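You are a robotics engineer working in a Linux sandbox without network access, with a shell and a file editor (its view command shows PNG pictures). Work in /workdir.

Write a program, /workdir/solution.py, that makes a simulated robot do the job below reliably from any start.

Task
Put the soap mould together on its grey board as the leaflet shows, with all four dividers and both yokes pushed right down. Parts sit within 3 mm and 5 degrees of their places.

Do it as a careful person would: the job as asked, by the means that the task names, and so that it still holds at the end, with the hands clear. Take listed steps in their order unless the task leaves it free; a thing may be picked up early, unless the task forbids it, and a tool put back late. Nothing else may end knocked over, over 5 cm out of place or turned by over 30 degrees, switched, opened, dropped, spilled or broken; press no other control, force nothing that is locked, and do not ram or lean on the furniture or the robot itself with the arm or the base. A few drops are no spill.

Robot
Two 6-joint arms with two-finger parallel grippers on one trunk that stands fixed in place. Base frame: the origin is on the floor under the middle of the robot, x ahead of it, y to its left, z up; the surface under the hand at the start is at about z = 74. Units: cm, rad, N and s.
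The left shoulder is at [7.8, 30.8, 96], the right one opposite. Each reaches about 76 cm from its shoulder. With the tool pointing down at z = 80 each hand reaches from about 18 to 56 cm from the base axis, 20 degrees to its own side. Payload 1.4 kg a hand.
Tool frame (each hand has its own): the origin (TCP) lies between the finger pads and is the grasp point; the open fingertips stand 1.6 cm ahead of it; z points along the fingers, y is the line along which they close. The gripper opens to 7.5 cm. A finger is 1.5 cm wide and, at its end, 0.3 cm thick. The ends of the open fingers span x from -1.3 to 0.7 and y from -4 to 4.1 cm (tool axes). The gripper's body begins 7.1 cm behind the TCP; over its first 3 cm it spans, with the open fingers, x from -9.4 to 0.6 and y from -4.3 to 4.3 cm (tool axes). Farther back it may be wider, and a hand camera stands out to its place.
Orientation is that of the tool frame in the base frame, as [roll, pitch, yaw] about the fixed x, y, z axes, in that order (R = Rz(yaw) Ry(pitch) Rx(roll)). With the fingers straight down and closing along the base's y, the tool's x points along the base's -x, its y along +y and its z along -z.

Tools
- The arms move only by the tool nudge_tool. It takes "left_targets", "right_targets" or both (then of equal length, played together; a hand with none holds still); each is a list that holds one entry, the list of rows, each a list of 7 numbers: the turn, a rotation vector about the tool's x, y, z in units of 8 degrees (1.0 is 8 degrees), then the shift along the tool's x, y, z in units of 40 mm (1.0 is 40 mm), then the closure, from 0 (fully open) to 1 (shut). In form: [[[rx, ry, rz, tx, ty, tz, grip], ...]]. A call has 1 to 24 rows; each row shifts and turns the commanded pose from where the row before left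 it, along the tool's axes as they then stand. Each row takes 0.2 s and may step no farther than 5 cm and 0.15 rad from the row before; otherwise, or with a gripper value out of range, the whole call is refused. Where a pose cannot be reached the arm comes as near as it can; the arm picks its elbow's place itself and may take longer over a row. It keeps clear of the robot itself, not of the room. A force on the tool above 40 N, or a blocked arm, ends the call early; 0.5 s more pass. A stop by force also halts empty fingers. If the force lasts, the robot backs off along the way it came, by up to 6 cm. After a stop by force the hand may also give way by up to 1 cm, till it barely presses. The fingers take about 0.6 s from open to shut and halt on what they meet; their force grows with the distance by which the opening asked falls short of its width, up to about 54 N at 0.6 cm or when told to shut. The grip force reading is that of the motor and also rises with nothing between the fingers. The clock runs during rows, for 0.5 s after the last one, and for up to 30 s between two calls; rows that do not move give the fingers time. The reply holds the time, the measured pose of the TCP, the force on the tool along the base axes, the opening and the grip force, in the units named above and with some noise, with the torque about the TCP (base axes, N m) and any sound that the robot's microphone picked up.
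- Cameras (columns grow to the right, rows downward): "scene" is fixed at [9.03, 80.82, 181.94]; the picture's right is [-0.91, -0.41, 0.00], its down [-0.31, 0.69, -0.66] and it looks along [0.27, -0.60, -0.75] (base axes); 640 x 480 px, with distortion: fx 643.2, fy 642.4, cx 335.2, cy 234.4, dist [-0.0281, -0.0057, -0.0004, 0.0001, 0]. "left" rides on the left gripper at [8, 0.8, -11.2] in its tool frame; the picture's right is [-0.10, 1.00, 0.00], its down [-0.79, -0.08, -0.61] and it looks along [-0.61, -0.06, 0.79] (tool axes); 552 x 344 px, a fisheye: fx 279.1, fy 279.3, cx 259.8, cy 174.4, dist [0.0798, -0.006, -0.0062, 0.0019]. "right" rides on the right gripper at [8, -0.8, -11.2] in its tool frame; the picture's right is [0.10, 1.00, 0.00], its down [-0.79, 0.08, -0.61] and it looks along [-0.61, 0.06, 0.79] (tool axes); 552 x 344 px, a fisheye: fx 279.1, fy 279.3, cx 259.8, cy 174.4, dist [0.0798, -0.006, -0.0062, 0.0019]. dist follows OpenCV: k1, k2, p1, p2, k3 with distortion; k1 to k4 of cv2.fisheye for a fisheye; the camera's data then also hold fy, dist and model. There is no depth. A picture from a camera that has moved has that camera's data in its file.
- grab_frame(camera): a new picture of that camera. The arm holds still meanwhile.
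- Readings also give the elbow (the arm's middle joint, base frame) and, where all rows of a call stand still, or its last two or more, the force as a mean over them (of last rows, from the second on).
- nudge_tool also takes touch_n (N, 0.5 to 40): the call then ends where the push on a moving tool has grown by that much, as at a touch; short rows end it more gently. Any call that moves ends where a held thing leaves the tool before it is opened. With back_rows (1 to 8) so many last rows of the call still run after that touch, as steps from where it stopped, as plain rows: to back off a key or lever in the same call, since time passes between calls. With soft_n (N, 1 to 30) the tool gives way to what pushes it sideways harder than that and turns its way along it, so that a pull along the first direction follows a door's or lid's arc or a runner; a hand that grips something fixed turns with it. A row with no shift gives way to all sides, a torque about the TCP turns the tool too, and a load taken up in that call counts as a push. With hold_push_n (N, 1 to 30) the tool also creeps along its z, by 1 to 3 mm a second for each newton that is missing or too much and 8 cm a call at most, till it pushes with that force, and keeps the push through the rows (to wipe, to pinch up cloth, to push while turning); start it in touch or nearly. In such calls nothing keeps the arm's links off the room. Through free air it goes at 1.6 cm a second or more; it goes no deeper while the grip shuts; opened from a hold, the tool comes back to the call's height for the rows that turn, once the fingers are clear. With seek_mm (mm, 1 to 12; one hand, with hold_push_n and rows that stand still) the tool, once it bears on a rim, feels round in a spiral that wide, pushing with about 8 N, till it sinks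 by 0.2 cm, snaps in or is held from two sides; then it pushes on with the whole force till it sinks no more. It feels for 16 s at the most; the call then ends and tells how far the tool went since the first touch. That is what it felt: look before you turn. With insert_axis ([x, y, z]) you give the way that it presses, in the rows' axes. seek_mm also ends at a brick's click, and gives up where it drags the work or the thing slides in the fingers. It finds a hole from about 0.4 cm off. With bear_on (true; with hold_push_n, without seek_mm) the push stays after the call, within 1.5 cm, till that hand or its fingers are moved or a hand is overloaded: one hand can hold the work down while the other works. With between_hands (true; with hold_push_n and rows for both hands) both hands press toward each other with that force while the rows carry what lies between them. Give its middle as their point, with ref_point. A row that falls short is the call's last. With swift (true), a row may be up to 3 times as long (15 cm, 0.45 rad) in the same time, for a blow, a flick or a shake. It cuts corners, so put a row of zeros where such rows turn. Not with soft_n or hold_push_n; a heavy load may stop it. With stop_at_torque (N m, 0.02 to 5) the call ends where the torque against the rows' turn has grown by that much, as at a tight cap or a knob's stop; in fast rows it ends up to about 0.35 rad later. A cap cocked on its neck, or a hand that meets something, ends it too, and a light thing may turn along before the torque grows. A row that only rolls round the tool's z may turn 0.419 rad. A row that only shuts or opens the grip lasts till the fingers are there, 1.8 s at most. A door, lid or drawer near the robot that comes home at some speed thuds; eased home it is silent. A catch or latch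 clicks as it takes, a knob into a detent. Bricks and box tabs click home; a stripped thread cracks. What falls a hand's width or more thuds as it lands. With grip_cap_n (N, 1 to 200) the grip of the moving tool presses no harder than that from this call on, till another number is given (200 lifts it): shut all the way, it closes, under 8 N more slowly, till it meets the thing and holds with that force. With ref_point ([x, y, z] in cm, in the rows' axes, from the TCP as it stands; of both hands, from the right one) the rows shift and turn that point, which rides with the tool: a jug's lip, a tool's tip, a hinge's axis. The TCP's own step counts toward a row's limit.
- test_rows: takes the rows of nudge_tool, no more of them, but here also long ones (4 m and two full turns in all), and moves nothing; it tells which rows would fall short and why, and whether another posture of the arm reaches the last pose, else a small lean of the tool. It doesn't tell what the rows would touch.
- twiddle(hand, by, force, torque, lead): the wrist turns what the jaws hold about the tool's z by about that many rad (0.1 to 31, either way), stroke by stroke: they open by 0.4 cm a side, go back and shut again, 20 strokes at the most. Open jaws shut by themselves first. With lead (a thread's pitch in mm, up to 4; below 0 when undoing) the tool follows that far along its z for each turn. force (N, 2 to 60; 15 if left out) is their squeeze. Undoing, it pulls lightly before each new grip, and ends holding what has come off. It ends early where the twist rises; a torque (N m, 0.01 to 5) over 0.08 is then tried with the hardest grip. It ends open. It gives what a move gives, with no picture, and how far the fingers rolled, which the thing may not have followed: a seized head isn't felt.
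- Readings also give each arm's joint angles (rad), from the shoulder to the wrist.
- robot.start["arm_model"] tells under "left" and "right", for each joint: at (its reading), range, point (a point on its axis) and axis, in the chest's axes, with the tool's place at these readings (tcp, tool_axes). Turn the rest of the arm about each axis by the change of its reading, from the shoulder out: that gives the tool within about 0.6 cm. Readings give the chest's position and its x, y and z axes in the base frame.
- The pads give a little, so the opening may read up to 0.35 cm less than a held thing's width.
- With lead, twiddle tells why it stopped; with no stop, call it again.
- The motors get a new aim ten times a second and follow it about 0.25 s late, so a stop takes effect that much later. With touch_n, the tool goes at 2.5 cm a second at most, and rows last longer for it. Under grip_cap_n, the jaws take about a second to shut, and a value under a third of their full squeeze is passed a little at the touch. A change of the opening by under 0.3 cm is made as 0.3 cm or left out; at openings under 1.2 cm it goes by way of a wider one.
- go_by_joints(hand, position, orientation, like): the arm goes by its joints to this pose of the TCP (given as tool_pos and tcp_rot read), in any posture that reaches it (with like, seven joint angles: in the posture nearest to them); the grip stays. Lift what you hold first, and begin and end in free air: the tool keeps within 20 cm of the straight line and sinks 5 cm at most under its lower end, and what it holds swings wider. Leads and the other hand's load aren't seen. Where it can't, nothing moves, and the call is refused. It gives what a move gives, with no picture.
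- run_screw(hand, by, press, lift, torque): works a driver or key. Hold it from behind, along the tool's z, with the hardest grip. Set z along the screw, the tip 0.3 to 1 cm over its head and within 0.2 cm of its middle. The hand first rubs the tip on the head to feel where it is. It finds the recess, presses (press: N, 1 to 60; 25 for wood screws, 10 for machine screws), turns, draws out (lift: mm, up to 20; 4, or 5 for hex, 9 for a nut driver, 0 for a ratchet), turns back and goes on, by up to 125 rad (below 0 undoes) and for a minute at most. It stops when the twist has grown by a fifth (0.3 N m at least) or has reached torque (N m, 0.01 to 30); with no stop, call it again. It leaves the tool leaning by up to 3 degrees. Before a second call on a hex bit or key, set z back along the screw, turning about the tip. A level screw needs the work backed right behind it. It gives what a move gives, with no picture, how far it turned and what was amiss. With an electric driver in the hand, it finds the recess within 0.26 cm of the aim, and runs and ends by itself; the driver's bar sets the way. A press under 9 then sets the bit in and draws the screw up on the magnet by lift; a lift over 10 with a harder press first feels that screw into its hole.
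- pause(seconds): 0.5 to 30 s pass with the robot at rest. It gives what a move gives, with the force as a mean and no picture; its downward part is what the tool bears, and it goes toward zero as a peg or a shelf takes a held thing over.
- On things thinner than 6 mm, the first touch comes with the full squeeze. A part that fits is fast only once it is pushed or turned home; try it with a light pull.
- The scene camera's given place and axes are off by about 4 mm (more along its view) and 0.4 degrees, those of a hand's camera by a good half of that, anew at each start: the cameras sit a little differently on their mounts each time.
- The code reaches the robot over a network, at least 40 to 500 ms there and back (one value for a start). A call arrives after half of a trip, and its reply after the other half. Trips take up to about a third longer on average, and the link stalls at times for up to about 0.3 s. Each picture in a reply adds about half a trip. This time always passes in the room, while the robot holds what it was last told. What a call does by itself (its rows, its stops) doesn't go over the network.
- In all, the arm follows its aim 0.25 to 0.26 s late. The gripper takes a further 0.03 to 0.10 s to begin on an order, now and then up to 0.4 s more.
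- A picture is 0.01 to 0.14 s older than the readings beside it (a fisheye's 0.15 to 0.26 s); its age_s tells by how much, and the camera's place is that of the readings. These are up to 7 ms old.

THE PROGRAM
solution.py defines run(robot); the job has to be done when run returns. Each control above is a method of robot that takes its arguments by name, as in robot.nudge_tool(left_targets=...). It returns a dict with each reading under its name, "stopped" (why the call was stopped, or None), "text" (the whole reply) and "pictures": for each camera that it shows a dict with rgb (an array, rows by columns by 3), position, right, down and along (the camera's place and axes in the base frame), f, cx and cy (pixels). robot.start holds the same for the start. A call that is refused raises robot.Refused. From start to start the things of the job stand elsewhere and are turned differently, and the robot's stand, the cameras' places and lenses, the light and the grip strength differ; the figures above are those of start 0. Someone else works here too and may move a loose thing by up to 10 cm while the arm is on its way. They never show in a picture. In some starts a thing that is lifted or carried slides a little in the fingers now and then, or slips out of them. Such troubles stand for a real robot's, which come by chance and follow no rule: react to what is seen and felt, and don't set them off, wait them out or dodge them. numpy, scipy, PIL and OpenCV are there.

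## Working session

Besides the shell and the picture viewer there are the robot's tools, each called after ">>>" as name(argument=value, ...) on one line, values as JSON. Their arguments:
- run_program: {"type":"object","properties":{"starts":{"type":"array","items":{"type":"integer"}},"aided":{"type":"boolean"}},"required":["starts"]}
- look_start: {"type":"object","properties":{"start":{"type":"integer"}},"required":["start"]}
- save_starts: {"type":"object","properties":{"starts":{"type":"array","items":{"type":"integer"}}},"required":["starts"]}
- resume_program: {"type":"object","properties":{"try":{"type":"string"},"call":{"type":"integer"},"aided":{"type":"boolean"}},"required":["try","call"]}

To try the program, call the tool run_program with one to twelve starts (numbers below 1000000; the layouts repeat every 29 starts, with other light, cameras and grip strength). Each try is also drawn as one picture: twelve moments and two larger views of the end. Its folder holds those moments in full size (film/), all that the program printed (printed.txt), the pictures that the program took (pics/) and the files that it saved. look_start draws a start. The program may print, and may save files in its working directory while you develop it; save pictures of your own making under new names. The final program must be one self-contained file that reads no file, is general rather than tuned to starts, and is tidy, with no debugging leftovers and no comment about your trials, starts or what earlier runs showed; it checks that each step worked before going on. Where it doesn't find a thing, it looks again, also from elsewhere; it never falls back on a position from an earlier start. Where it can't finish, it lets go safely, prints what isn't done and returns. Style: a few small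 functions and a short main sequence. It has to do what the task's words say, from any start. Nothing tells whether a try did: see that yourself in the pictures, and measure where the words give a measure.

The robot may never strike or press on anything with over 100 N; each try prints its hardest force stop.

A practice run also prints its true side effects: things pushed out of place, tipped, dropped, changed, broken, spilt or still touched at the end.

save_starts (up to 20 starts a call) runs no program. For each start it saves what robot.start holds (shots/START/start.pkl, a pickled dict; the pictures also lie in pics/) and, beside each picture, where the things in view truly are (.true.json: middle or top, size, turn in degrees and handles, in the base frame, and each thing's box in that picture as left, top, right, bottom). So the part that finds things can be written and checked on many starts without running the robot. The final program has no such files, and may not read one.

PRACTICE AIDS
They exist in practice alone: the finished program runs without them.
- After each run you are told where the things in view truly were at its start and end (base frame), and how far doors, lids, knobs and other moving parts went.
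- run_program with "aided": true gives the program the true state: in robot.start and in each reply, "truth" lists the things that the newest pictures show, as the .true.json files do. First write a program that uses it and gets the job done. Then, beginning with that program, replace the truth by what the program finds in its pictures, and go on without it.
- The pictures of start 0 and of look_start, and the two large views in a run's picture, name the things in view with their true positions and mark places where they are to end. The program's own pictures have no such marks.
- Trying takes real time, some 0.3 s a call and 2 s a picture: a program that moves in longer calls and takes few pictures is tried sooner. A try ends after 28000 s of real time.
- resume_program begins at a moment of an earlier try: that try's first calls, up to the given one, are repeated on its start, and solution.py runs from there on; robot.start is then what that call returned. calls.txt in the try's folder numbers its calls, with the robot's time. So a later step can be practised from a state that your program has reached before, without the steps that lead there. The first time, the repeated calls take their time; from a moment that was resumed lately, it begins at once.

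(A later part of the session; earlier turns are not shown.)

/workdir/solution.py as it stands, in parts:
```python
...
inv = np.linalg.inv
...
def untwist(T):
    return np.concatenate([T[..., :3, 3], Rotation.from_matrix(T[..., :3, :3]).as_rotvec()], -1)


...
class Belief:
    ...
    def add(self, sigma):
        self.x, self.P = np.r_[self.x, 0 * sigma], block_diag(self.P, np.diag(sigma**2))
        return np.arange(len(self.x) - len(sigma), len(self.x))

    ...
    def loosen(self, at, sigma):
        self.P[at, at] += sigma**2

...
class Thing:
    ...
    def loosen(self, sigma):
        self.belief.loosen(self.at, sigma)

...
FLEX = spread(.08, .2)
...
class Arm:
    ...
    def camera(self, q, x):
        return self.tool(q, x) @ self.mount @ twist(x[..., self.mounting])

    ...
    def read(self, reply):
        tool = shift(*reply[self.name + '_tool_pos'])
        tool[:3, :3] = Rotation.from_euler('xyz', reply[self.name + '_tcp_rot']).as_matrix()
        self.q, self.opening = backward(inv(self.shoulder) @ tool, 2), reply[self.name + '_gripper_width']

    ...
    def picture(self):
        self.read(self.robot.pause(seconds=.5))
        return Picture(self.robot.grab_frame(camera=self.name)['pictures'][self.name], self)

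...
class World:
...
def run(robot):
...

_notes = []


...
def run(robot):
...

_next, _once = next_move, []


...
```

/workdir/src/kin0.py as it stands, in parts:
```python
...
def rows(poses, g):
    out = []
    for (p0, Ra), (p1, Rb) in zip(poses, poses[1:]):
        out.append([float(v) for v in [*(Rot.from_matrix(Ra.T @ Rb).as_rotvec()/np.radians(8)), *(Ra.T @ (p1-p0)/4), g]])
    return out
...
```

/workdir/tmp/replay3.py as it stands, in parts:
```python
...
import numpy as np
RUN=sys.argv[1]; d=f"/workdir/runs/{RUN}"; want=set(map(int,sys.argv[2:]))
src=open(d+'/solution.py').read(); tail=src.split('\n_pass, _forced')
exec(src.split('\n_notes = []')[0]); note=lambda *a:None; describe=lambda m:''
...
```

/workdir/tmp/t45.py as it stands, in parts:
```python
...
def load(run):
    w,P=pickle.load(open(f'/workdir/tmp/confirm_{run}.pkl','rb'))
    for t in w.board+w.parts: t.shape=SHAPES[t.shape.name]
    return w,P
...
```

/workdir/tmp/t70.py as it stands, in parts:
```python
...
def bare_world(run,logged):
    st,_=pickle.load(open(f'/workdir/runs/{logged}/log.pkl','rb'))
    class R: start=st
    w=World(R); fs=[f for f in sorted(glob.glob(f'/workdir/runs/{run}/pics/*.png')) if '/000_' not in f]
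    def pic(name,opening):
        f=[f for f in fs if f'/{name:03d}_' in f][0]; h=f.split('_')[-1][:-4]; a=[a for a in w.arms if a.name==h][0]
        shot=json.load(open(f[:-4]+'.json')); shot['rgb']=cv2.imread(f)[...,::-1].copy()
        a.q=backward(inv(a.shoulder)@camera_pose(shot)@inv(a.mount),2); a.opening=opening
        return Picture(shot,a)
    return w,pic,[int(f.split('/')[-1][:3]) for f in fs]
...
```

>>> run_program(starts=[215,216,217,218,219,220,221,222,223,224,225,226], aided=true)

```text
start 215: the program ran to its end; ended at 695 s after 431 calls; force stops 0; side effects: none; picture: runs/031_start215/film.png
truly, at the start (base frame, cm): mould side middle [45.5, 16.6, 76.8], turned -2.0 degrees; mould end middle [37.7, -34.9, 76.7], turned 75.0 degrees; yoke middle [45.6, 35.5, 75.5], turned -12.0 degrees; mould side middle [43.3, 21.9, 76.8], turned -174.0 degrees; mould end middle [34.0, -40.8, 76.7], turned -86.0 degrees; yoke middle [30.8, 3.3, 75.5], turned -165.0 degrees; long divider middle [52.0, -23.3, 76.9], turned 0.0 degrees; cross divider middle [52.0, -27.1, 76.9], turned -90.0 degrees; cross divider middle [52.0, -30.9, 76.9], turned -90.0 degrees; cross divider middle [52.0, -34.7, 76.9], turned -90.0 degrees; leaflet middle [67.6, 0.0, 88.7], turned -90.0 degrees
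truly, at the end (base frame, cm): mould side middle [52.3, -2.0, 78.2], turned -90.0 degrees; mould end middle [45.5, 7.8, 78.1], turned 90.0 degrees; yoke middle [45.5, 10.2, 80.2], turned -90.0 degrees; mould side middle [38.6, -1.9, 78.2], turned 90.0 degrees; mould end middle [45.5, -11.7, 78.1], turned -90.0 degrees; yoke middle [45.5, -14.1, 80.2], turned 90.0 degrees; long divider middle [45.5, -1.9, 78.5], turned 90.0 degrees; cross divider middle [45.5, -6.4, 78.5], turned -90.0 degrees; cross divider middle [45.6, 2.6, 78.5], turned -90.0 degrees; cross divider middle [45.6, -1.9, 78.5], turned -90.0 degrees; red coupling middle [30.7, 48.9, 74.9], turned 180.0 degrees; yellow coupling middle [35.7, 48.9, 74.9], turned 180.0 degrees; green coupling middle [40.7, 48.9, 74.9], turned 180.0 degrees; blue coupling middle [45.3, 48.9, 74.9], turned -180.0 degrees; scent can middle [58.7, 43.0, 83.0], turned -90.0 degrees; colour can middle [58.7, 56.0, 83.0], turned -90.0 degrees
Setback: the yoke is not where it was.
The mould is together.
calls 431 pictures 107 cpu 77 MB 260

start 216: the program ran to its end; ended at 896 s after 515 calls; force stops 0; side effects: none; picture: runs/031_start216/film.png
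truly, at the start (base frame, cm): mould side middle [50.3, 14.7, 76.8], turned -1.0 degrees; mould end middle [34.7, -27.9, 76.7], turned 160.0 degrees; yoke middle [41.5, 30.9, 75.5], turned -127.0 degrees; mould side middle [50.5, 18.5, 76.8], turned 180.0 degrees; mould end middle [45.8, -39.1, 76.7], turned 4.0 degrees; yoke middle [34.6, -8.2, 75.5], turned -158.0 degrees; long divider middle [57.0, -28.3, 76.9], turned 0.0 degrees; cross divider middle [57.0, -32.1, 76.9], turned -90.0 degrees; cross divider middle [57.0, -35.9, 76.9], turned -90.0 degrees; cross divider middle [57.0, -39.7, 76.9], turned -90.0 degrees; leaflet middle [72.6, -5.0, 88.7], turned -90.0 degrees
truly, at the end (base frame, cm): mould side middle [57.4, -6.9, 78.2], turned -90.0 degrees; mould end middle [50.6, -16.8, 78.1], turned -90.0 degrees; yoke middle [50.6, 5.2, 80.2], turned -90.0 degrees; mould side middle [43.7, -7.0, 78.2], turned 90.0 degrees; mould end middle [50.5, 2.8, 78.1], turned 90.0 degrees; yoke middle [50.5, -19.1, 80.2], turned 90.0 degrees; long divider middle [50.5, -7.1, 78.5], turned 90.0 degrees; cross divider middle [50.6, -2.5, 78.5], turned -90.0 degrees; cross divider middle [50.5, -11.5, 78.5], turned -90.0 degrees; cross divider middle [50.5, -7.1, 78.5], turned -90.0 degrees; red coupling middle [35.7, 43.9, 74.9], turned 180.0 degrees; yellow coupling middle [40.7, 43.9, 74.9], turned 180.0 degrees; green coupling middle [45.7, 43.9, 74.9], turned 180.0 degrees; blue coupling middle [50.3, 43.9, 74.9], turned -180.0 degrees; scent can middle [63.7, 38.0, 83.0], turned -90.0 degrees
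Setback: FORCED no way.
The mould is together.
calls 515 pictures 121 cpu 86 MB 259

start 217: the program ran to its end; ended at 924 s after 450 calls; force stops 0; side effects: none; picture: runs/031_start217/film.png
truly, at the start (base frame, cm): mould side middle [40.8, 28.1, 76.8], turned -6.0 degrees; mould end middle [29.4, -41.1, 76.7], turned -110.0 degrees; yoke middle [42.8, 20.3, 75.5], turned -81.0 degrees; mould side middle [37.1, 11.9, 76.8], turned 179.0 degrees; mould end middle [28.7, -24.7, 76.7], turned 165.0 degrees; yoke middle [26.5, -1.8, 75.5], turned -170.0 degrees; long divider middle [47.0, -28.3, 76.9], turned 0.0 degrees; cross divider middle [47.0, -32.1, 76.9], turned -90.0 degrees; cross divider middle [47.0, -35.9, 76.9], turned -90.0 degrees; cross divider middle [47.0, -39.7, 76.9], turned -90.0 degrees; leaflet middle [62.6, -5.0, 88.7], turned -90.0 degrees; red coupling middle [25.7, 43.9, 74.9], turned 180.0 degrees; yellow coupling middle [30.7, 43.9, 74.9], turned 180.0 degrees; scent can middle [53.7, 38.0, 83.0], turned -90.0 degrees; green coupling middle [35.7, 43.9, 74.9], turned 180.0 degrees; blue coupling middle [40.3, 43.9, 74.9], turned -180.0 degrees
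truly, at the end (base frame, cm): mould side middle [47.4, -7.1, 78.2], turned -90.0 degrees; mould end middle [40.4, -16.8, 78.1], turned -90.0 degrees; yoke middle [40.5, 5.2, 80.2], turned -91.0 degrees; mould side middle [33.6, -7.0, 78.2], turned 90.0 degrees; mould end middle [40.4, 2.8, 78.1], turned 90.0 degrees; yoke middle [40.5, -19.2, 80.2], turned 90.0 degrees; long divider middle [40.4, -7.1, 78.5], turned 90.0 degrees; cross divider middle [40.4, -11.5, 78.5], turned -90.0 degrees; cross divider middle [40.4, -7.1, 78.5], turned -90.0 degrees; cross divider middle [40.4, -2.5, 78.5], turned -90.0 degrees; red coupling middle [25.7, 43.9, 74.9], turned 180.0 degrees; yellow coupling middle [30.7, 43.9, 74.9], turned 180.0 degrees; green coupling middle [35.7, 43.9, 74.9], turned 180.0 degrees; blue coupling middle [40.3, 43.9, 74.9], turned -180.0 degrees; scent can middle [53.7, 38.0, 83.0], turned -90.0 degrees; colour can middle [53.7, 51.0, 83.0], turned -90.0 degrees
The mould is together.
calls 450 pictures 106 cpu 73 MB 305

start 218: the program ran to its end; ended at 836 s after 486 calls; force stops 0; side effects: none; picture: runs/031_start218/film.png
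truly, at the start (base frame, cm): mould side middle [57.2, -9.1, 76.8], turned -96.0 degrees; mould end middle [34.8, -28.8, 76.7], turned 6.0 degrees; yoke middle [34.7, 26.6, 75.5], turned 141.0 degrees; mould side middle [42.7, 15.6, 76.8], turned -176.0 degrees; mould end middle [29.3, -42.4, 76.7], turned 171.0 degrees; yoke middle [29.0, -3.8, 75.5], turned -180.0 degrees; long divider middle [52.0, -33.3, 76.9], turned 0.0 degrees; cross divider middle [52.0, -37.1, 76.9], turned -90.0 degrees; cross divider middle [52.0, -40.9, 76.9], turned -90.0 degrees; cross divider middle [52.0, -44.7, 76.9], turned -90.0 degrees; leaflet middle [67.6, -10.0, 88.7], turned -90.0 degrees; red coupling middle [30.7, 38.9, 74.9], turned 180.0 degrees; yellow coupling middle [35.7, 38.9, 74.9], turned 180.0 degrees
truly, at the end (base frame, cm): mould side middle [52.4, -12.1, 78.2], turned -90.0 degrees; mould end middle [45.4, -2.3, 78.1], turned 90.0 degrees; yoke middle [45.5, 0.1, 80.2], turned 90.0 degrees; mould side middle [38.6, -12.1, 78.2], turned 90.0 degrees; mould end middle [45.4, -21.8, 78.1], turned -90.0 degrees; yoke middle [45.5, -24.2, 80.2], turned 90.0 degrees; long divider middle [45.4, -12.1, 78.5], turned 90.0 degrees; cross divider middle [45.5, -16.6, 78.5], turned -90.0 degrees; cross divider middle [45.4, -12.1, 78.5], turned -90.0 degrees; cross divider middle [45.5, -7.6, 78.5], turned -90.0 degrees; red coupling middle [30.7, 38.9, 74.9], turned 180.0 degrees; yellow coupling middle [35.7, 38.9, 74.9], turned 180.0 degrees; green coupling middle [40.7, 38.9, 74.9], turned 180.0 degrees; blue coupling middle [45.3, 38.9, 74.9], turned -180.0 degrees; scent can middle [58.7, 33.0, 83.0], turned -90.0 degrees; colour can middle [58.7, 46.0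, 83.0], turned -90.0 degrees
The mould is together.
calls 486 pictures 112 cpu 74 MB 264

start 219: the program ran to its end; ended at 1027 s after 678 calls; force stops 0; side effects: none; picture: runs/031_start219/film.png
truly, at the start (base frame, cm): mould side middle [48.1, 14.1, 76.8], turned 1.0 degrees; mould end middle [40.9, -34.3, 76.7], turned 163.0 degrees; yoke middle [42.8, 31.8, 75.5], turned -58.0 degrees; mould side middle [56.2, 20.1, 76.8], turned 173.0 degrees; mould end middle [40.9, -44.0, 76.7], turned 98.0 degrees; yoke middle [33.9, -0.8, 75.5], turned -7.0 degrees; long divider middle [57.0, -28.3, 76.9], turned 0.0 degrees; cross divider middle [57.0, -32.1, 76.9], turned -90.0 degrees; cross divider middle [57.0, -35.9, 76.9], turned -90.0 degrees; cross divider middle [57.0, -39.7, 76.9], turned -90.0 degrees; red coupling middle [35.7, 43.9, 74.9], turned 180.0 degrees; yellow coupling middle [40.7, 43.9, 74.9], turned 180.0 degrees; leaflet middle [72.6, -5.0, 88.7], turned -90.0 degrees; green coupling middle [45.7, 43.9, 74.9], turned 180.0 degrees
truly, at the end (base frame, cm): mould side middle [57.4, -7.0, 78.2], turned -90.0 degrees; mould end middle [50.5, -16.8, 78.1], turned -90.0 degrees; yoke middle [50.6, 5.1, 80.2], turned -90.0 degrees; mould side middle [43.7, -7.1, 78.2], turned 90.0 degrees; mould end middle [50.5, 2.8, 78.1], turned 90.0 degrees; yoke middle [50.5, -19.3, 80.2], turned -90.0 degrees; long divider middle [50.5, -7.1, 78.5], turned 90.0 degrees; cross divider middle [50.5, -11.5, 78.5], turned -89.0 degrees; cross divider middle [50.5, -7.0, 78.5], turned -90.0 degrees; cross divider middle [50.5, -2.5, 78.5], turned -89.0 degrees; red coupling middle [35.7, 43.9, 74.9], turned 180.0 degrees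; yellow coupling middle [40.7, 43.9, 74.9], turned 180.0 degrees; green coupling middle [45.7, 43.9, 74.9], turned 180.0 degrees; blue coupling middle [50.3, 43.9, 74.9], turned -180.0 degrees; scent can middle [63.7, 38.0, 83.0], turned -90.0 degrees
Setback: the end has slid too far in the fingers.
Setback: the end has slid too far in the fingers.
Setback: the yoke is not where it was.
The mould is together.
calls 678 pictures 161 cpu 108 MB 263

start 220: the program ran to its end; ended at 708 s after 451 calls; force stops 0; side effects: none; picture: runs/031_start220/film.png
truly, at the start (base frame, cm): mould side middle [41.0, 15.9, 76.8], turned 9.0 degrees; mould end middle [31.5, -26.4, 76.7], turned -29.0 degrees; yoke middle [45.1, 31.6, 75.5], turned -110.0 degrees; mould side middle [41.3, 23.4, 76.8], turned 180.0 degrees; mould end middle [40.8, -34.4, 76.7], turned 158.0 degrees; yoke middle [32.1, 0.0, 75.5], turned -10.0 degrees; long divider middle [52.0, -23.3, 76.9], turned 0.0 degrees; cross divider middle [52.0, -27.1, 76.9], turned -90.0 degrees; cross divider middle [52.0, -30.9, 76.9], turned -90.0 degrees; cross divider middle [52.0, -34.7, 76.9], turned -90.0 degrees; leaflet middle [68.1, 0.7, 88.7], turned -89.0 degrees
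truly, at the end (base frame, cm): mould side middle [52.3, -2.0, 78.2], turned -90.0 degrees; mould end middle [45.4, 7.8, 78.1], turned 90.0 degrees; yoke middle [45.5, 10.2, 80.2], turned -90.0 degrees; mould side middle [38.6, -2.0, 78.2], turned 90.0 degrees; mould end middle [45.5, -11.8, 78.1], turned -90.0 degrees; yoke middle [45.4, -14.2, 80.2], turned -90.0 degrees; long divider middle [45.4, -2.0, 78.5], turned 90.0 degrees; cross divider middle [45.5, -6.5, 78.5], turned -90.0 degrees; cross divider middle [45.5, 2.6, 78.5], turned -90.0 degrees; cross divider middle [45.5, -1.9, 78.5], turned -90.0 degrees; red coupling middle [30.7, 48.9, 74.9], turned 180.0 degrees; yellow coupling middle [35.7, 48.9, 74.9], turned 180.0 degrees; green coupling middle [40.7, 48.9, 74.9], turned 180.0 degrees; blue coupling middle [45.3, 48.9, 74.9], turned -180.0 degrees; scent can middle [58.7, 43.0, 83.0], turned -90.0 degrees; colour can middle [58.7, 56.0, 83.0], turned -90.0 degrees
The mould is together.
calls 451 pictures 109 cpu 77 MB 288

start 221: the program ran to its end; ended at 997 s after 562 calls; force stops 0; side effects: none; picture: runs/031_start221/film.png
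truly, at the start (base frame, cm): mould side middle [45.5, 14.0, 76.8], turned 3.0 degrees; mould end middle [33.9, -29.9, 76.7], turned -42.0 degrees; yoke middle [34.1, 29.0, 75.5], turned 42.0 degrees; mould side middle [45.5, 18.5, 76.8], turned 180.0 degrees; mould end middle [56.1, -18.0, 76.7], turned 179.0 degrees; yoke middle [31.1, 0.7, 75.5], turned 163.0 degrees; long divider middle [52.0, -28.3, 76.9], turned 0.0 degrees; cross divider middle [52.0, -32.1, 76.9], turned -90.0 degrees; cross divider middle [52.0, -35.9, 76.9], turned -90.0 degrees; cross divider middle [52.0, -39.7, 76.9], turned -90.0 degrees; leaflet middle [68.1, -0.5, 88.7], turned -90.0 degrees; red coupling middle [30.7, 43.9, 74.9], turned 180.0 degrees; yellow coupling middle [35.7, 43.9, 74.9], turned 180.0 degrees; green coupling middle [40.7, 43.9, 74.9], turned 180.0 degrees; scent can middle [58.7, 38.0, 83.0], turned -90.0 degrees; blue coupling middle [45.3, 43.9, 74.9], turned -180.0 degrees
truly, at the end (base frame, cm): mould side middle [52.3, -7.1, 78.2], turned -90.0 degrees; mould end middle [45.5, -16.8, 78.1], turned -90.0 degrees; yoke middle [45.6, 5.1, 80.2], turned 90.0 degrees; mould side middle [38.7, -7.0, 78.2], turned 90.0 degrees; mould end middle [45.5, 2.8, 78.1], turned 90.0 degrees; yoke middle [45.6, -19.2, 80.2], turned 90.0 degrees; long divider middle [45.5, -7.0, 78.5], turned 90.0 degrees; cross divider middle [45.5, -11.4, 78.5], turned -90.0 degrees; cross divider middle [45.5, -7.0, 78.5], turned -90.0 degrees; cross divider middle [45.5, -2.4, 78.5], turned -90.0 degrees; red coupling middle [30.7, 43.9, 74.9], turned 180.0 degrees; yellow coupling middle [35.7, 43.9, 74.9], turned 180.0 degrees; green coupling middle [40.7, 43.9, 74.9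], turned 180.0 degrees; blue coupling middle [45.3, 43.9, 74.9], turned -180.0 degrees; scent can middle [58.7, 38.0, 83.0], turned -90.0 degrees; colour can middle [58.7, 51.0, 83.0], turned -90.0 degrees
Setback: the yoke is not where it was.
Setback: the long divider is not where it was.
The mould is together.
calls 562 pictures 130 cpu 88 MB 293

start 222: the program ran to its end; ended at 786 s after 490 calls; force stops 0; side effects: none; picture: runs/031_start222/film.png
truly, at the start (base frame, cm): mould side middle [44.6, 14.1, 76.8], turned -180.0 degrees; mould end middle [43.4, -43.1, 76.7], turned -86.0 degrees; yoke middle [48.2, 29.1, 75.5], turned -44.0 degrees; mould side middle [50.5, 18.5, 76.8], turned 180.0 degrees; mould end middle [42.2, -33.9, 76.7], turned -22.0 degrees; yoke middle [37.1, -8.2, 75.5], turned -15.0 degrees; long divider middle [57.0, -28.3, 76.9], turned 0.0 degrees; cross divider middle [57.0, -32.1, 76.9], turned -90.0 degrees; cross divider middle [57.0, -35.9, 76.9], turned -90.0 degrees; cross divider middle [57.0, -39.7, 76.9], turned -90.0 degrees
truly, at the end (base frame, cm): mould side middle [57.4, -6.9, 78.2], turned -90.0 degrees; mould end middle [50.6, -16.8, 78.1], turned -90.0 degrees; yoke middle [50.6, 5.3, 80.2], turned -90.0 degrees; mould side middle [43.7, -6.9, 78.2], turned 90.0 degrees; mould end middle [50.5, 2.8, 78.1], turned 90.0 degrees; yoke middle [50.5, -19.1, 80.2], turned -90.0 degrees; long divider middle [50.5, -7.1, 78.5], turned 90.0 degrees; cross divider middle [50.6, -11.6, 78.5], turned -90.0 degrees; cross divider middle [50.5, -7.0, 78.5], turned -90.0 degrees; cross divider middle [50.6, -2.5, 78.5], turned -90.0 degrees; red coupling middle [35.7, 43.9, 74.9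], turned 180.0 degrees; yellow coupling middle [40.7, 43.9, 74.9], turned 180.0 degrees; green coupling middle [45.7, 43.9, 74.9], turned 180.0 degrees; blue coupling middle [50.3, 43.9, 74.9], turned -180.0 degrees; scent can middle [63.7, 38.0, 83.0], turned -90.0 degrees
Setback: FORCED no way.
The mould is together.
calls 490 pictures 119 cpu 116 MB 276

start 223: the program ran to its end; ended at 850 s after 528 calls; force stops 0; side effects: none; picture: runs/031_start223/film.png
truly, at the start (base frame, cm): mould side middle [42.2, 12.9, 76.8], turned -1.0 degrees; mould end middle [29.8, -40.5, 76.7], turned 178.0 degrees; yoke middle [37.0, 28.3, 75.5], turned 83.0 degrees; mould side middle [44.4, 20.1, 76.8], turned 176.0 degrees; mould end middle [39.7, -39.4, 76.7], turned 36.0 degrees; yoke middle [28.6, -23.2, 75.5], turned 8.0 degrees; long divider middle [52.0, -28.3, 76.9], turned 0.0 degrees; cross divider middle [52.0, -32.1, 76.9], turned -90.0 degrees; cross divider middle [52.0, -35.9, 76.9], turned -90.0 degrees; cross divider middle [52.0, -39.7, 76.9], turned -90.0 degrees; leaflet middle [68.2, -4.7, 88.7], turned -90.0 degrees; red coupling middle [30.7, 43.9, 74.9], turned 180.0 degrees; yellow coupling middle [35.7, 43.9, 74.9], turned 180.0 degrees
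truly, at the end (base frame, cm): mould side middle [52.3, -7.0, 78.2], turned -90.0 degrees; mould end middle [45.5, -16.8, 78.1], turned -90.0 degrees; yoke middle [45.5, 5.1, 80.2], turned 90.0 degrees; mould side middle [38.6, -7.1, 78.2], turned 90.0 degrees; mould end middle [45.5, 2.8, 78.1], turned 91.0 degrees; yoke middle [45.5, -19.2, 80.2], turned -89.0 degrees; long divider middle [45.4, -7.0, 78.5], turned 90.0 degrees; cross divider middle [45.4, -11.6, 78.5], turned -90.0 degrees; cross divider middle [45.5, -7.0, 78.5], turned -90.0 degrees; cross divider middle [45.5, -2.5, 78.5], turned -90.0 degrees; red coupling middle [30.7, 43.9, 74.9], turned 180.0 degrees; yellow coupling middle [35.7, 43.9, 74.9], turned 180.0 degrees; green coupling middle [40.7, 43.9, 74.9], turned 180.0 degrees; blue coupling middle [45.3, 43.9, 74.9], turned -180.0 degrees; scent can middle [58.7, 38.0, 83.0], turned -90.0 degrees; colour can middle [58.7, 51.0, 83.0], turned -90.0 degrees
Setback: the cross divider is not where it was.
Setback: FORCED no way.
The mould is together.
calls 528 pictures 132 cpu 114 MB 316

start 224: the program ran to its end; ended at 835 s after 542 calls; force stops 0; side effects: none; picture: runs/031_start224/film.png
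truly, at the start (base frame, cm): mould side middle [33.9, 13.3, 76.8], turned 6.0 degrees; mould end middle [32.2, -36.3, 76.7], turned -164.0 degrees; yoke middle [32.4, 31.2, 75.5], turned -92.0 degrees; mould side middle [44.8, 22.6, 76.8], turned -178.0 degrees; mould end middle [27.0, -28.4, 76.7], turned 4.0 degrees; yoke middle [25.3, -4.3, 75.5], turned -4.0 degrees; long divider middle [47.0, -28.3, 76.9], turned 0.0 degrees; cross divider middle [47.0, -32.1, 76.9], turned -90.0 degrees; cross divider middle [47.0, -35.9, 76.9], turned -90.0 degrees; cross divider middle [47.0, -39.7, 76.9], turned -90.0 degrees; leaflet middle [62.6, -5.0, 88.7], turned -90.0 degrees
truly, at the end (base frame, cm): mould side middle [47.3, -6.9, 78.2], turned -90.0 degrees; mould end middle [40.5, -16.7, 78.1], turned -90.0 degrees; yoke middle [40.6, 5.2, 80.2], turned -90.0 degrees; mould side middle [33.7, -7.0, 78.2], turned 90.0 degrees; mould end middle [40.4, 2.8, 78.1], turned 90.0 degrees; yoke middle [40.5, -19.1, 80.2], turned -90.0 degrees; long divider middle [40.5, -7.0, 78.5], turned 90.0 degrees; cross divider middle [40.5, -11.4, 78.5], turned -90.0 degrees; cross divider middle [40.5, -6.9, 78.5], turned -90.0 degrees; cross divider middle [40.4, -2.4, 78.5], turned -90.0 degrees; red coupling middle [25.7, 43.9, 74.9], turned 180.0 degrees; yellow coupling middle [30.7, 43.9, 74.9], turned 180.0 degrees; green coupling middle [35.7, 43.9, 74.9], turned 180.0 degrees; blue coupling middle [40.3, 43.9, 74.9], turned -180.0 degrees; scent can middle [53.7, 38.0, 83.0], turned -90.0 degrees; colour can middle [53.7, 51.0, 83.0], turned -90.0 degrees
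Setback: FORCED no way.
Setback: the yoke is not where it was.
The mould is together.
calls 542 pictures 136 cpu 117 MB 287

start 225: the program ran to its end; ended at 845 s after 534 calls; force stops 0; side effects: none; picture: runs/031_start225/film.png
truly, at the start (base frame, cm): mould side middle [36.7, 13.3, 76.8], turned -6.0 degrees; mould end middle [42.5, -45.6, 76.7], turned -92.0 degrees; yoke middle [31.1, 28.1, 75.5], turned 71.0 degrees; mould side middle [43.8, 21.3, 76.8], turned -179.0 degrees; mould end middle [30.0, -28.1, 76.7], turned 119.0 degrees; yoke middle [24.9, -6.8, 75.5], turned -20.0 degrees; long divider middle [47.0, -28.3, 76.9], turned 0.0 degrees; cross divider middle [47.0, -32.1, 76.9], turned -90.0 degrees; cross divider middle [47.0, -35.9, 76.9], turned -90.0 degrees; cross divider middle [47.0, -39.7, 76.9], turned -90.0 degrees; leaflet middle [62.6, -5.0, 88.7], turned -90.0 degrees
truly, at the end (base frame, cm): mould side middle [47.3, -7.1, 78.2], turned -90.0 degrees; mould end middle [40.5, -16.8, 78.1], turned -90.0 degrees; yoke middle [40.5, 5.2, 80.2], turned 89.0 degrees; mould side middle [33.6, -7.0, 78.2], turned 90.0 degrees; mould end middle [40.4, 2.8, 78.1], turned 90.0 degrees; yoke middle [40.4, -19.2, 80.2], turned -90.0 degrees; long divider middle [40.5, -7.0, 78.5], turned 90.0 degrees; cross divider middle [40.5, -11.5, 78.5], turned -90.0 degrees; cross divider middle [40.5, -7.1, 78.5], turned -90.0 degrees; cross divider middle [40.4, -2.6, 78.5], turned -90.0 degrees; red coupling middle [25.7, 43.9, 74.9], turned 180.0 degrees; yellow coupling middle [30.7, 43.9, 74.9], turned 180.0 degrees; green coupling middle [35.7, 43.9, 74.9], turned 180.0 degrees; blue coupling middle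 [40.3, 43.9, 74.9], turned -180.0 degrees; scent can middle [53.7, 38.0, 83.0], turned -90.0 degrees; colour can middle [53.7, 51.0, 83.0], turned -90.0 degrees
Setback: FORCED no way.
The mould is together.
calls 534 pictures 128 cpu 117 MB 306

start 226: the program ran to its end; ended at 771 s after 505 calls; force stops 0; side effects: none; picture: runs/031_start226/film.png
truly, at the start (base frame, cm): mould side middle [53.6, -22.0, 76.8], turned -38.0 degrees; mould end middle [19.2, -50.6, 76.7], turned 137.0 degrees; yoke middle [67.7, -11.1, 75.5], turned 129.0 degrees; mould side middle [57.4, -18.7, 76.8], turned 136.0 degrees; mould end middle [9.1, -56.4, 76.7], turned -152.0 degrees; yoke middle [26.7, -32.1, 75.5], turned -37.0 degrees; long divider middle [30.9, -56.8, 76.9], turned -45.0 degrees; cross divider middle [28.2, -59.5, 76.9], turned -135.0 degrees; cross divider middle [25.5, -62.2, 76.9], turned -135.0 degrees; cross divider middle [22.8, -64.8, 76.9], turned -135.0 degrees; leaflet middle [58.4, -51.3, 88.7], turned -135.0 degrees
truly, at the end (base frame, cm): mould side middle [36.5, -32.3, 78.2], turned 45.0 degrees; mould end middle [48.2, -30.1, 78.1], turned 45.0 degrees; yoke middle [50.0, -28.4, 80.2], turned 45.0 degrees; mould side middle [46.2, -41.9, 78.2], turned -135.0 degrees; mould end middle [34.4, -44.0, 78.1], turned -135.0 degrees; yoke middle [32.7, -45.7, 80.2], turned -135.0 degrees; long divider middle [41.5, -37.1, 78.5], turned 45.0 degrees; cross divider middle [38.3, -40.2, 78.5], turned -135.0 degrees; cross divider middle [41.4, -37.1, 78.5], turned -135.0 degrees; cross divider middle [44.6, -33.8, 78.5], turned -135.0 degrees; leaflet middle [58.4, -51.3, 88.7], turned -135.0 degrees
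Setback: FORCED no way.
The mould is together.
calls 505 pictures 126 cpu 105 MB 320
```

```bash
cd /workdir && for r in 215 219 221 223 224; do echo "== $r"; grep -B4 -A2 "TROUBLE the" runs/031_start$r/notes.txt | grep -v "miss\|LEFT" | cut -c1-140; done; for d in runs/031_*; do echo -n "${d##*start}:$(grep -c DIP $d/notes.txt)/$(grep -c SLID $d/notes.txt) "; done
```

```text
== 215
[319] MOVE yoke L6.0/15 shallow c4
[323]   GONE yoke 168.0 0.0
[323] TROUBLE the yoke is not where it was
[332]   guess 12 yoke 0.06 [-12.21  -0.02   4.63]
[332]   guess 6 yoke 0.06 [-12.22  -0.04   4.62]
== 219
[198]   CONFIRM side 0.92 [0.92 0.46 0.79 0.85 0.03]
[198]   CONFIRM side 0.73 [ 0.19  0.02 -0.33 -0.07  0.4 ]
[198]   CONFIRM end 0.85 [-0.38 -1.22  0.28  0.09  0.27]
[198] TROUBLE the end has slid too far in the fingers
[198] MOVE end R3.3/25 c4
[201]   seen 107.0 1.0 [ 0.02 -0.01 -0.06 -0.02 -0.    0.09]
--
[292]   GONE end 118.0 0.7711864406779662
[301]   CONFIRM side 0.92 [0.35 0.78 1.09 0.77 0.11]
[301]   CONFIRM side 0.72 [ 0.39 -0.17 -0.07 -0.1   0.45]
[301]   CONFIRM end 0.85 [-0.29 -0.72  0.32  0.09  0.35]
[301] TROUBLE the end has slid too far in the fingers
[310]   guess 12 end 0.0 [-9.78  0.    1.4 ]
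[310]   guess 6 end 0.0 [-9.78  0.    1.4 ]
--
[602] MOVE yoke R6.0/10 shallow c4
[606]   GONE yoke 87.0 0.0
[606] TROUBLE the yoke is not where it was
[616]   guess 12 yoke 0.08 [12.2  0.   4.7]
[616]   guess 6 yoke 0.06 [12.2   0.01  4.69]
== 221
[78] MOVE side L9.0/5 c1
[81]   seen 333.8658971341196 0.96 [ 0.03  0.05 -0.   -0.04 -0.   -0.1 ]
[84]   GONE yoke 98.0 0.01020408163265306
[84] TROUBLE the yoke is not where it was
[95]   guess 12 yoke 0.95 [ -7.64 -14.34  -0.  ]
[95]   guess 6 yoke 0.95 [ -7.64 -14.34  -0.  ]
--
[133] MOVE end R4.8/5 c1
[137]   seen 162.92330681212644 0.87 [ 0.01 -0.03  0.    0.01  0.   -0.19]
[140]   GONE long divider 145.30324973117467 0.05459551161378197
[140]   GONE cross divider 170.9715674488317 0.08773388595439527
[140] TROUBLE the long divider is not where it was
[149]   guess 12 long divider 0.79 [21.36  6.56  0.59]
[149]   guess 12 cross divider 0.77 [28.99  6.54  0.61]
== 223
[119] MOVE end R4.8/10 c1
[123]   seen 179.0 0.88 [-0.04 -0.02  0.01  0.04 -0.    0.13]
[126]   seen 168.0 0.99 [-0.    0.02 -0.   -0.01 -0.   -0.07]
[129]   GONE cross divider 165.0 0.04242424242424243
[129] TROUBLE the cross divider is not where it was
[138]   guess 12 cross divider 0.8 [32.82  6.43  0.6 ]
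[138]   guess 6 cross divider 0.8 [32.83  6.44  0.6 ]
== 224
[412] MOVE yoke L6.0/5 shallow c4
[416]   GONE yoke 185.2504502323481 0.0
[416] TROUBLE the yoke is not where it was
[425]   guess 12 yoke 0.05 [-12.21   0.03   4.78]
[425]   guess 6 yoke 0.06 [-12.22   0.04   4.76]
215:15/0 216:16/4 217:16/2 218:16/3 219:20/13 220:16/2 221:17/1 222:15/0 223:15/1 224:16/1 225:18/0 226:15/4 
```

```bash
cd /workdir/tmp && cat t44.py; python3 t44.py 031_start221:81 031_start221:84 031_start221:137 031_start221:140; awk -F'[][]' '$2>=160 && $2<=300' ../runs/031_start219/notes.txt | grep -v "miss\|LEFT\|CONFIRM\|sink" | cut -c1-120
```

```text
exec(open('/workdir/tmp/lib.py').read())
out=[]
for a in sys.argv[1:]:
    run,c=a.split(':'); c=int(c)
    s,pic=[(s,p) for s,p in states_of(run) if s['call']==c][0]
    print(a,s['ok'],[(t[0][:4],int(t[2]),round(float(t[3]),2)) for t in s['things'] if t[2]>0])
    o=cv2.resize(draw(pic(),None,2,s['scene']),None,fx=.75,fy=.75,interpolation=cv2.INTER_AREA); cv2.putText(o,a,(5,25),0,.8,(255,255,255),2); out.append(o)
mont(out,2)
031_start221:81 True [('boar', 271, 0.51), ('plat', 223, 0.88), ('side', 333, 0.96), ('side', 185, 0.65), ('end', 33, 1.0), ('yoke', 88, 0.99), ('yoke', 116, 0.97)]
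031_start221:84 True [('boar', 268, 0.05), ('plat', 220, 0.0), ('side', 338, 0.96), ('side', 181, 0.21), ('end', 30, 0.03), ('yoke', 98, 0.01), ('yoke', 119, 0.92)]
031_start221:137 True [('boar', 50, 0.82), ('side', 25, 0.88), ('end', 162, 0.87), ('long', 152, 0.63), ('cros', 170, 0.82), ('cros', 129, 0.98), ('cros', 190, 0.78), ('yoke', 69, 0.87)]
031_start221:140 False [('boar', 41, 0.1), ('plat', 3, 0.0), ('side', 26, 0.08), ('end', 168, 0.92), ('long', 145, 0.05), ('cros', 170, 0.09), ('cros', 139, 0.15), ('cros', 191, 0.14), ('yoke', 89, 0.19)]
[161]   DOWN [ 0.74 -1.09  0.09 -0.12  0.59]
[165] MOVE end R4.8/25 t10 c5
[168]   seen 152.0 0.96 [ 0.04 -0.12  0.01 -0.15 -0.07 -0.29]
[169]   down [ 0.05  0.09 -0.13 -0.2   0.23 -0.27]
[173]   load 38.0 0.63 open 1.32 [-0.09 -0.02 -0.03  0.06  0.06 -0.28] 0.0
[176]   load 28.0 0.11 open 1.32 [-0.09 -0.01 -0.03  0.03  0.03 -0.35] 0.26
[179]   load 37.0 0.32 open 1.32 [-0.09 -0.02 -0.03  0.18  0.03 -0.24] 0.21
[179]   SLID [ 0.2  -0.01  0.27  0.06  0.71  0.03] 6 43.0 0.42
[180] BACK [-9.62 -0.48  5.63] 1.32
[198] TROUBLE the end has slid too far in the fingers
[198] MOVE end R3.3/25 c4
[201]   seen 107.0 1.0 [ 0.02 -0.01 -0.06 -0.02 -0.    0.09]
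[202]   down [ 0.33 -0.03  0.21 -0.02  0.51 -0.  ]
[206]   load 35.0 0.37 open 1.32 [ 0.09  0.02 -0.01  0.09  0.1   0.18] 0.19
[209]   load 37.0 0.43 open 1.32 [ 0.08  0.02 -0.01  0.04  0.27  0.26] 0.17
[209]   SLID [-0.13  0.   -0.13 -0.04  6.15  0.19] 6 34.79776970347402 0.66
[213]   load 34.75571325331386 0.49 open 1.32 [ 0.02  0.02 -0.12 -0.05  7.38  0.46] 0.18
[216]   load 35.98455860633056 0.58 open 1.32 [ 0.06  0.01 -0.09 -0.04  8.23  0.48] 0.04
[219]   load 40.93299168890091 0.54 open 1.32 [ 0.09  0.01 -0.09 -0.02  8.52  0.48] 0.28
[222]   load 42.87380980089852 0.51 open 1.32 [ 0.11  0.01 -0.09  0.02  8.83  0.49] 0.22
[222]   SLID [ 0.34  0.    0.67  0.08  5.03 -0.13] 6 45.278542301761384 0.7
[222]     SEEN [ 2.82  0.44  0.45 52.52 66.97]
[228]   load 47.86299874944456 0.69 open 1.32 [ 0.45  0.01  0.59  0.11 13.82  0.3 ] 0.16
[228]     SEEN [ 1.08  0.03  0.56 58.68 58.63]
[232]   load 46.87414270270297 0.65 open 1.32 [ 0.45  0.01  0.58  0.12 13.77  0.28] 0.13
[232]     SEEN [ 0.56  0.22  0.34 61.04 61.09]
[236]   load 29.856852359573274 0.78 open 1.32 [ 0.45  0.01  0.58  0.14 13.87  0.29] 0.16
[236]   DIP 5.5 [-3.3   0.91  0.05 52.89 50.72] 0 0
[240]   load 40.883773690079586 0.63 open 1.32 [ 0.46  0.01  0.59  0.16 13.76  0.28] 0.15
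[240]     SEEN [ 0.02  0.61  0.41 61.16 60.66]
[246]   load 41.89780640170112 0.7 open 1.32 [ 0.46  0.01  0.59  0.18 13.73  0.27] 0.31
[249]   load 48.90019654188751 0.63 open 1.32 [ 0.47  0.01  0.58  0.2  13.7   0.24] 0.07
[249]   SLID [ 0.09  0.    0.31  0.03  2.97 -0.06] 6 54.318357386284156 0.68
[249]     SEEN [ 1.94 -0.52 -0.13 61.3  68.89]
[255]   load 45.336247966338696 0.51 open 1.32 [ 0.56  0.02  0.89  0.24 16.43  0.16] 0.15
[258]   load 47.36087290811986 0.51 open 1.32 [ 0.55  0.02  0.87  0.27 16.18  0.15] 0.26
[258]   SLID [-0.12 -0.   -0.19  0.02 -2.67 -0.  ] 6 45.552584755957 0.59
[258]     SEEN [-2.18  0.31  0.37 81.23 74.48]
[261]   load 49.58761439308541 0.69 open 1.32 [ 0.47  0.02  0.63  0.28 13.36  0.15] 0.29
[261]   DIP 5.5 [-4.31 -2.34 -3.16 56.23 53.61] 0 0
[267]   load 51.62760336957622 0.73 open 1.32 [ 0.48  0.02  0.63  0.29 13.17  0.12] 0.1
[267]     SEEN [-0.03 -0.59 -0.05 62.4  61.52]
[270]   load 49.17358110453177 0.65 open 1.32 [ 0.48  0.02  0.63  0.3  13.38  0.1 ] 0.09
[270]     SEEN [-0.16  0.22  0.1  61.   61.4 ]
[273]   load 48.15576953225017 0.74 open 1.32 [ 0.49  0.02  0.63  0.29 13.5   0.09] 0.41
[273]   SLID [ 0.1   0.    0.29 -0.02  3.86 -0.04] 6 47.62013105859513 0.78
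[273]   DIP 5.5 [-2.18 -0.99 -0.78 45.67 53.07] 0 0
[277]   load 41.95976437165669 0.45 open 1.32 [ 0.56  0.02  0.9   0.29 16.93  0.05] 0.15
[280]   load 40.979010877596366 0.32 open 1.32 [ 0.55  0.02  0.87  0.3  16.57  0.04] 0.16
[280]   SLID [-0.13  0.   -0.05  0.03  0.79 -0.  ] 6 36.89079145049308 0.35
[281] BACK [-9.68  0.71  6.85] 1.32
[292]   GONE end 118.0 0.7711864406779662
```

View /workdir/tmp/a.png

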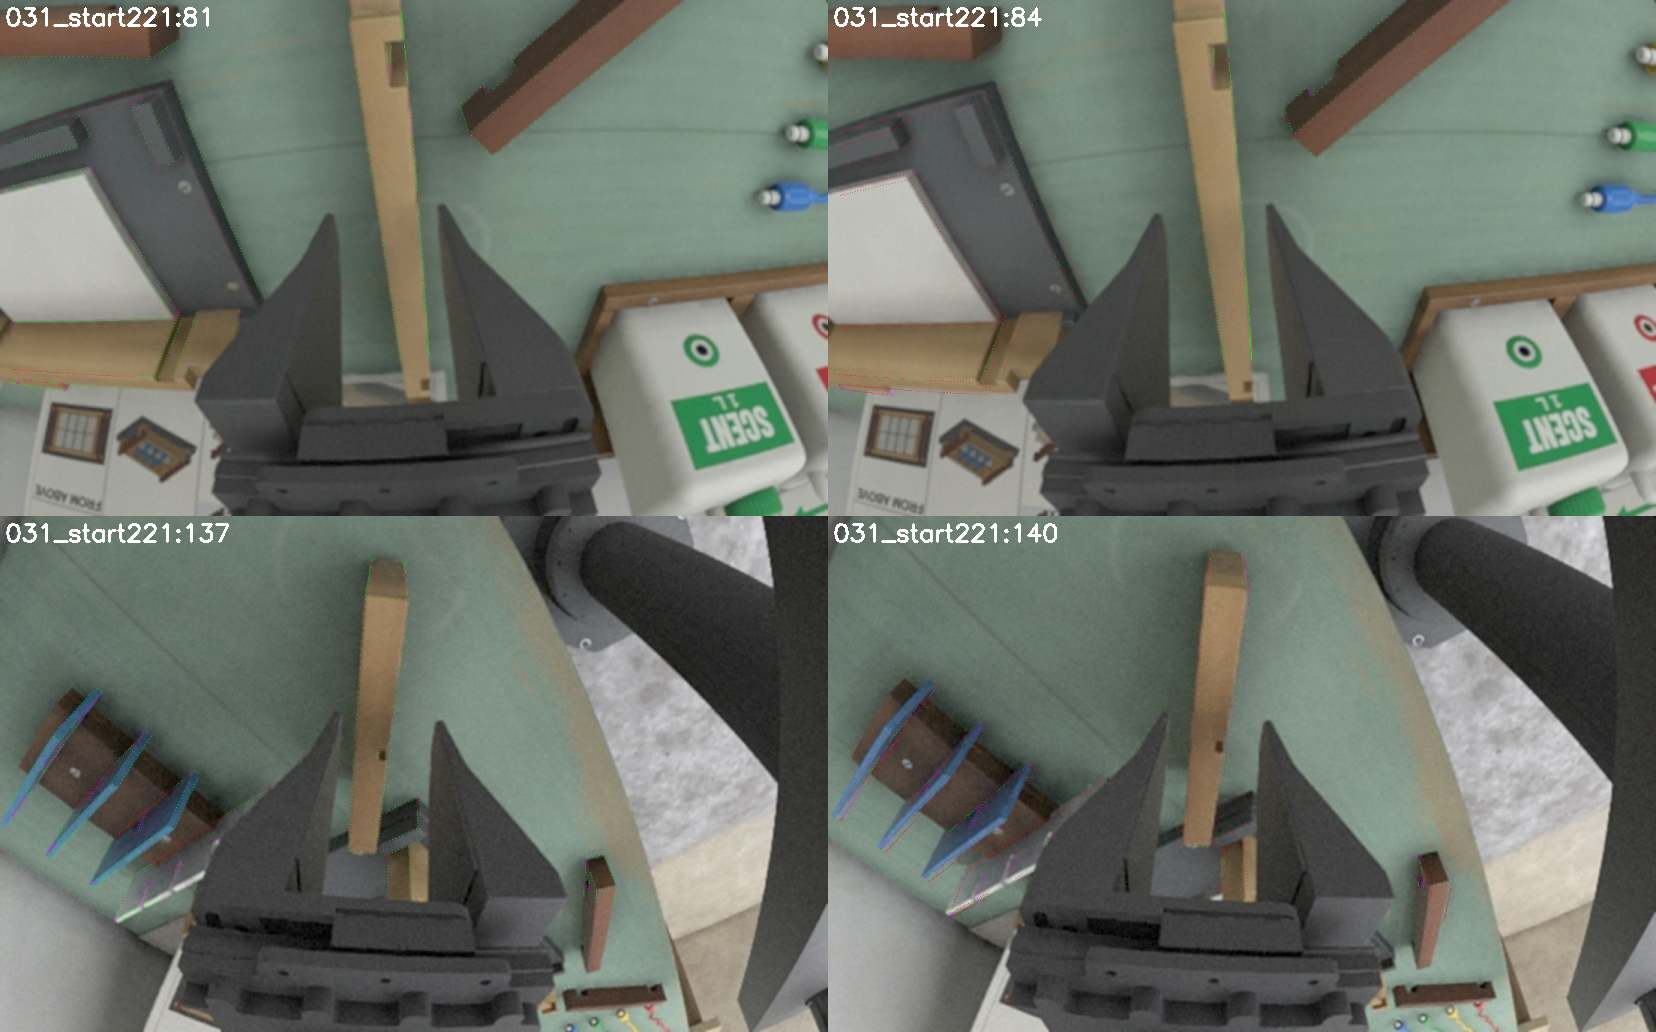

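```bash
cd /workdir/tmp && cat > replay4.py <<'E'
"""replay4.py RUN: refits poorly matching pictures with more play"""
import sys,glob,pickle,cv2,os,copy
import numpy as np
np.set_printoptions(precision=2,suppress=True,linewidth=190)
RUN=sys.argv[1]; d=f"/workdir/runs/{RUN}"
src=open(d+'/solution.py').read(); tail=src.split('\n_next, _once')
exec(src.split('\n_notes = []')[0]); note=lambda *a:None; describe=lambda m:''
st,L=pickle.load(open(d+'/log.pkl','rb')); fs=[f for f in sorted(glob.glob(d+'/pics/*.png'),key=lambda f:int(f.split('/')[-1].split('_')[0])) if '/000_' not in f]
class R:
    start=st; i=0; k=0; Refused=KeyError
    def __getattr__(s,name):
        if name.startswith('__'): raise AttributeError(name)
        def call(**kw):
            while name!='grab_frame' and L[R.i][0] not in (name,'grab_frame'): R.i+=1
            if name!='grab_frame' and L[R.i][0]=='grab_frame': return L[R.i-1][2]
            n,k,r=L[R.i]; R.i+=1; assert n==name,(R.i,n,name)
            if n=='grab_frame':
                r['pictures'][k['camera']]['rgb']=cv2.imread(fs[R.k])[...,::-1].copy(); R.k+=1
            return r
        return call
_log=R
if len(tail)>1: exec('_next, _once'+tail[1])
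_learn=World.learn; done=set(); rows=[]
def score(w):
    T=[t for t in w.board+w.parts if not t.holder]; due=np.array([t.shown for t in T]); return due.sum(),due@[t.match for t in T]/max(1,due.sum())
def learn(w,p,*a,**k):
    if R.i in done or not w.parts: return _learn(w,p,*a,**k)
    done.add(R.i); b=w.belief; arm=p.arm; x0,P0,q0=b.x.copy(),b.P.copy(),arm.q_seen
    b.loosen(arm.flex,2*FLEX); _learn(w,p,*a,**k); s2=score(w); x2=b.x.copy()
    b.x,b.P,arm.q_seen=x0.copy(),P0,q0
    r=_learn(w,p,*a,**k); s1=score(w)
    cam=lambda x:arm.camera(p.q,x)
    rows.append((RUN,R.i,arm.name,arm.load.shape.name if arm.load else '-',p.q-q0,s1,s2,untwist(inv(cam(x0))@cam(x2)),untwist(inv(cam(b.x))@cam(x2)),p.q))
    return r
World.learn=learn
try: run(R())
except Exception as e: print('ERR',RUN,repr(e))
pickle.dump(rows,open(f'/workdir/tmp/play_{RUN}.pkl','wb'))
E
export OMP_NUM_THREADS=1 OPENBLAS_NUM_THREADS=1; ls ../runs | grep 031_ | timeout 570 xargs -P2 -n1 python3 replay4.py | grep -v "Setback\|together"; ls play_*
```

```text
play_031_start215.pkl
play_031_start216.pkl
play_031_start217.pkl
play_031_start218.pkl
play_031_start219.pkl
play_031_start220.pkl
play_031_start221.pkl
play_031_start222.pkl
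play_031_start223.pkl
```

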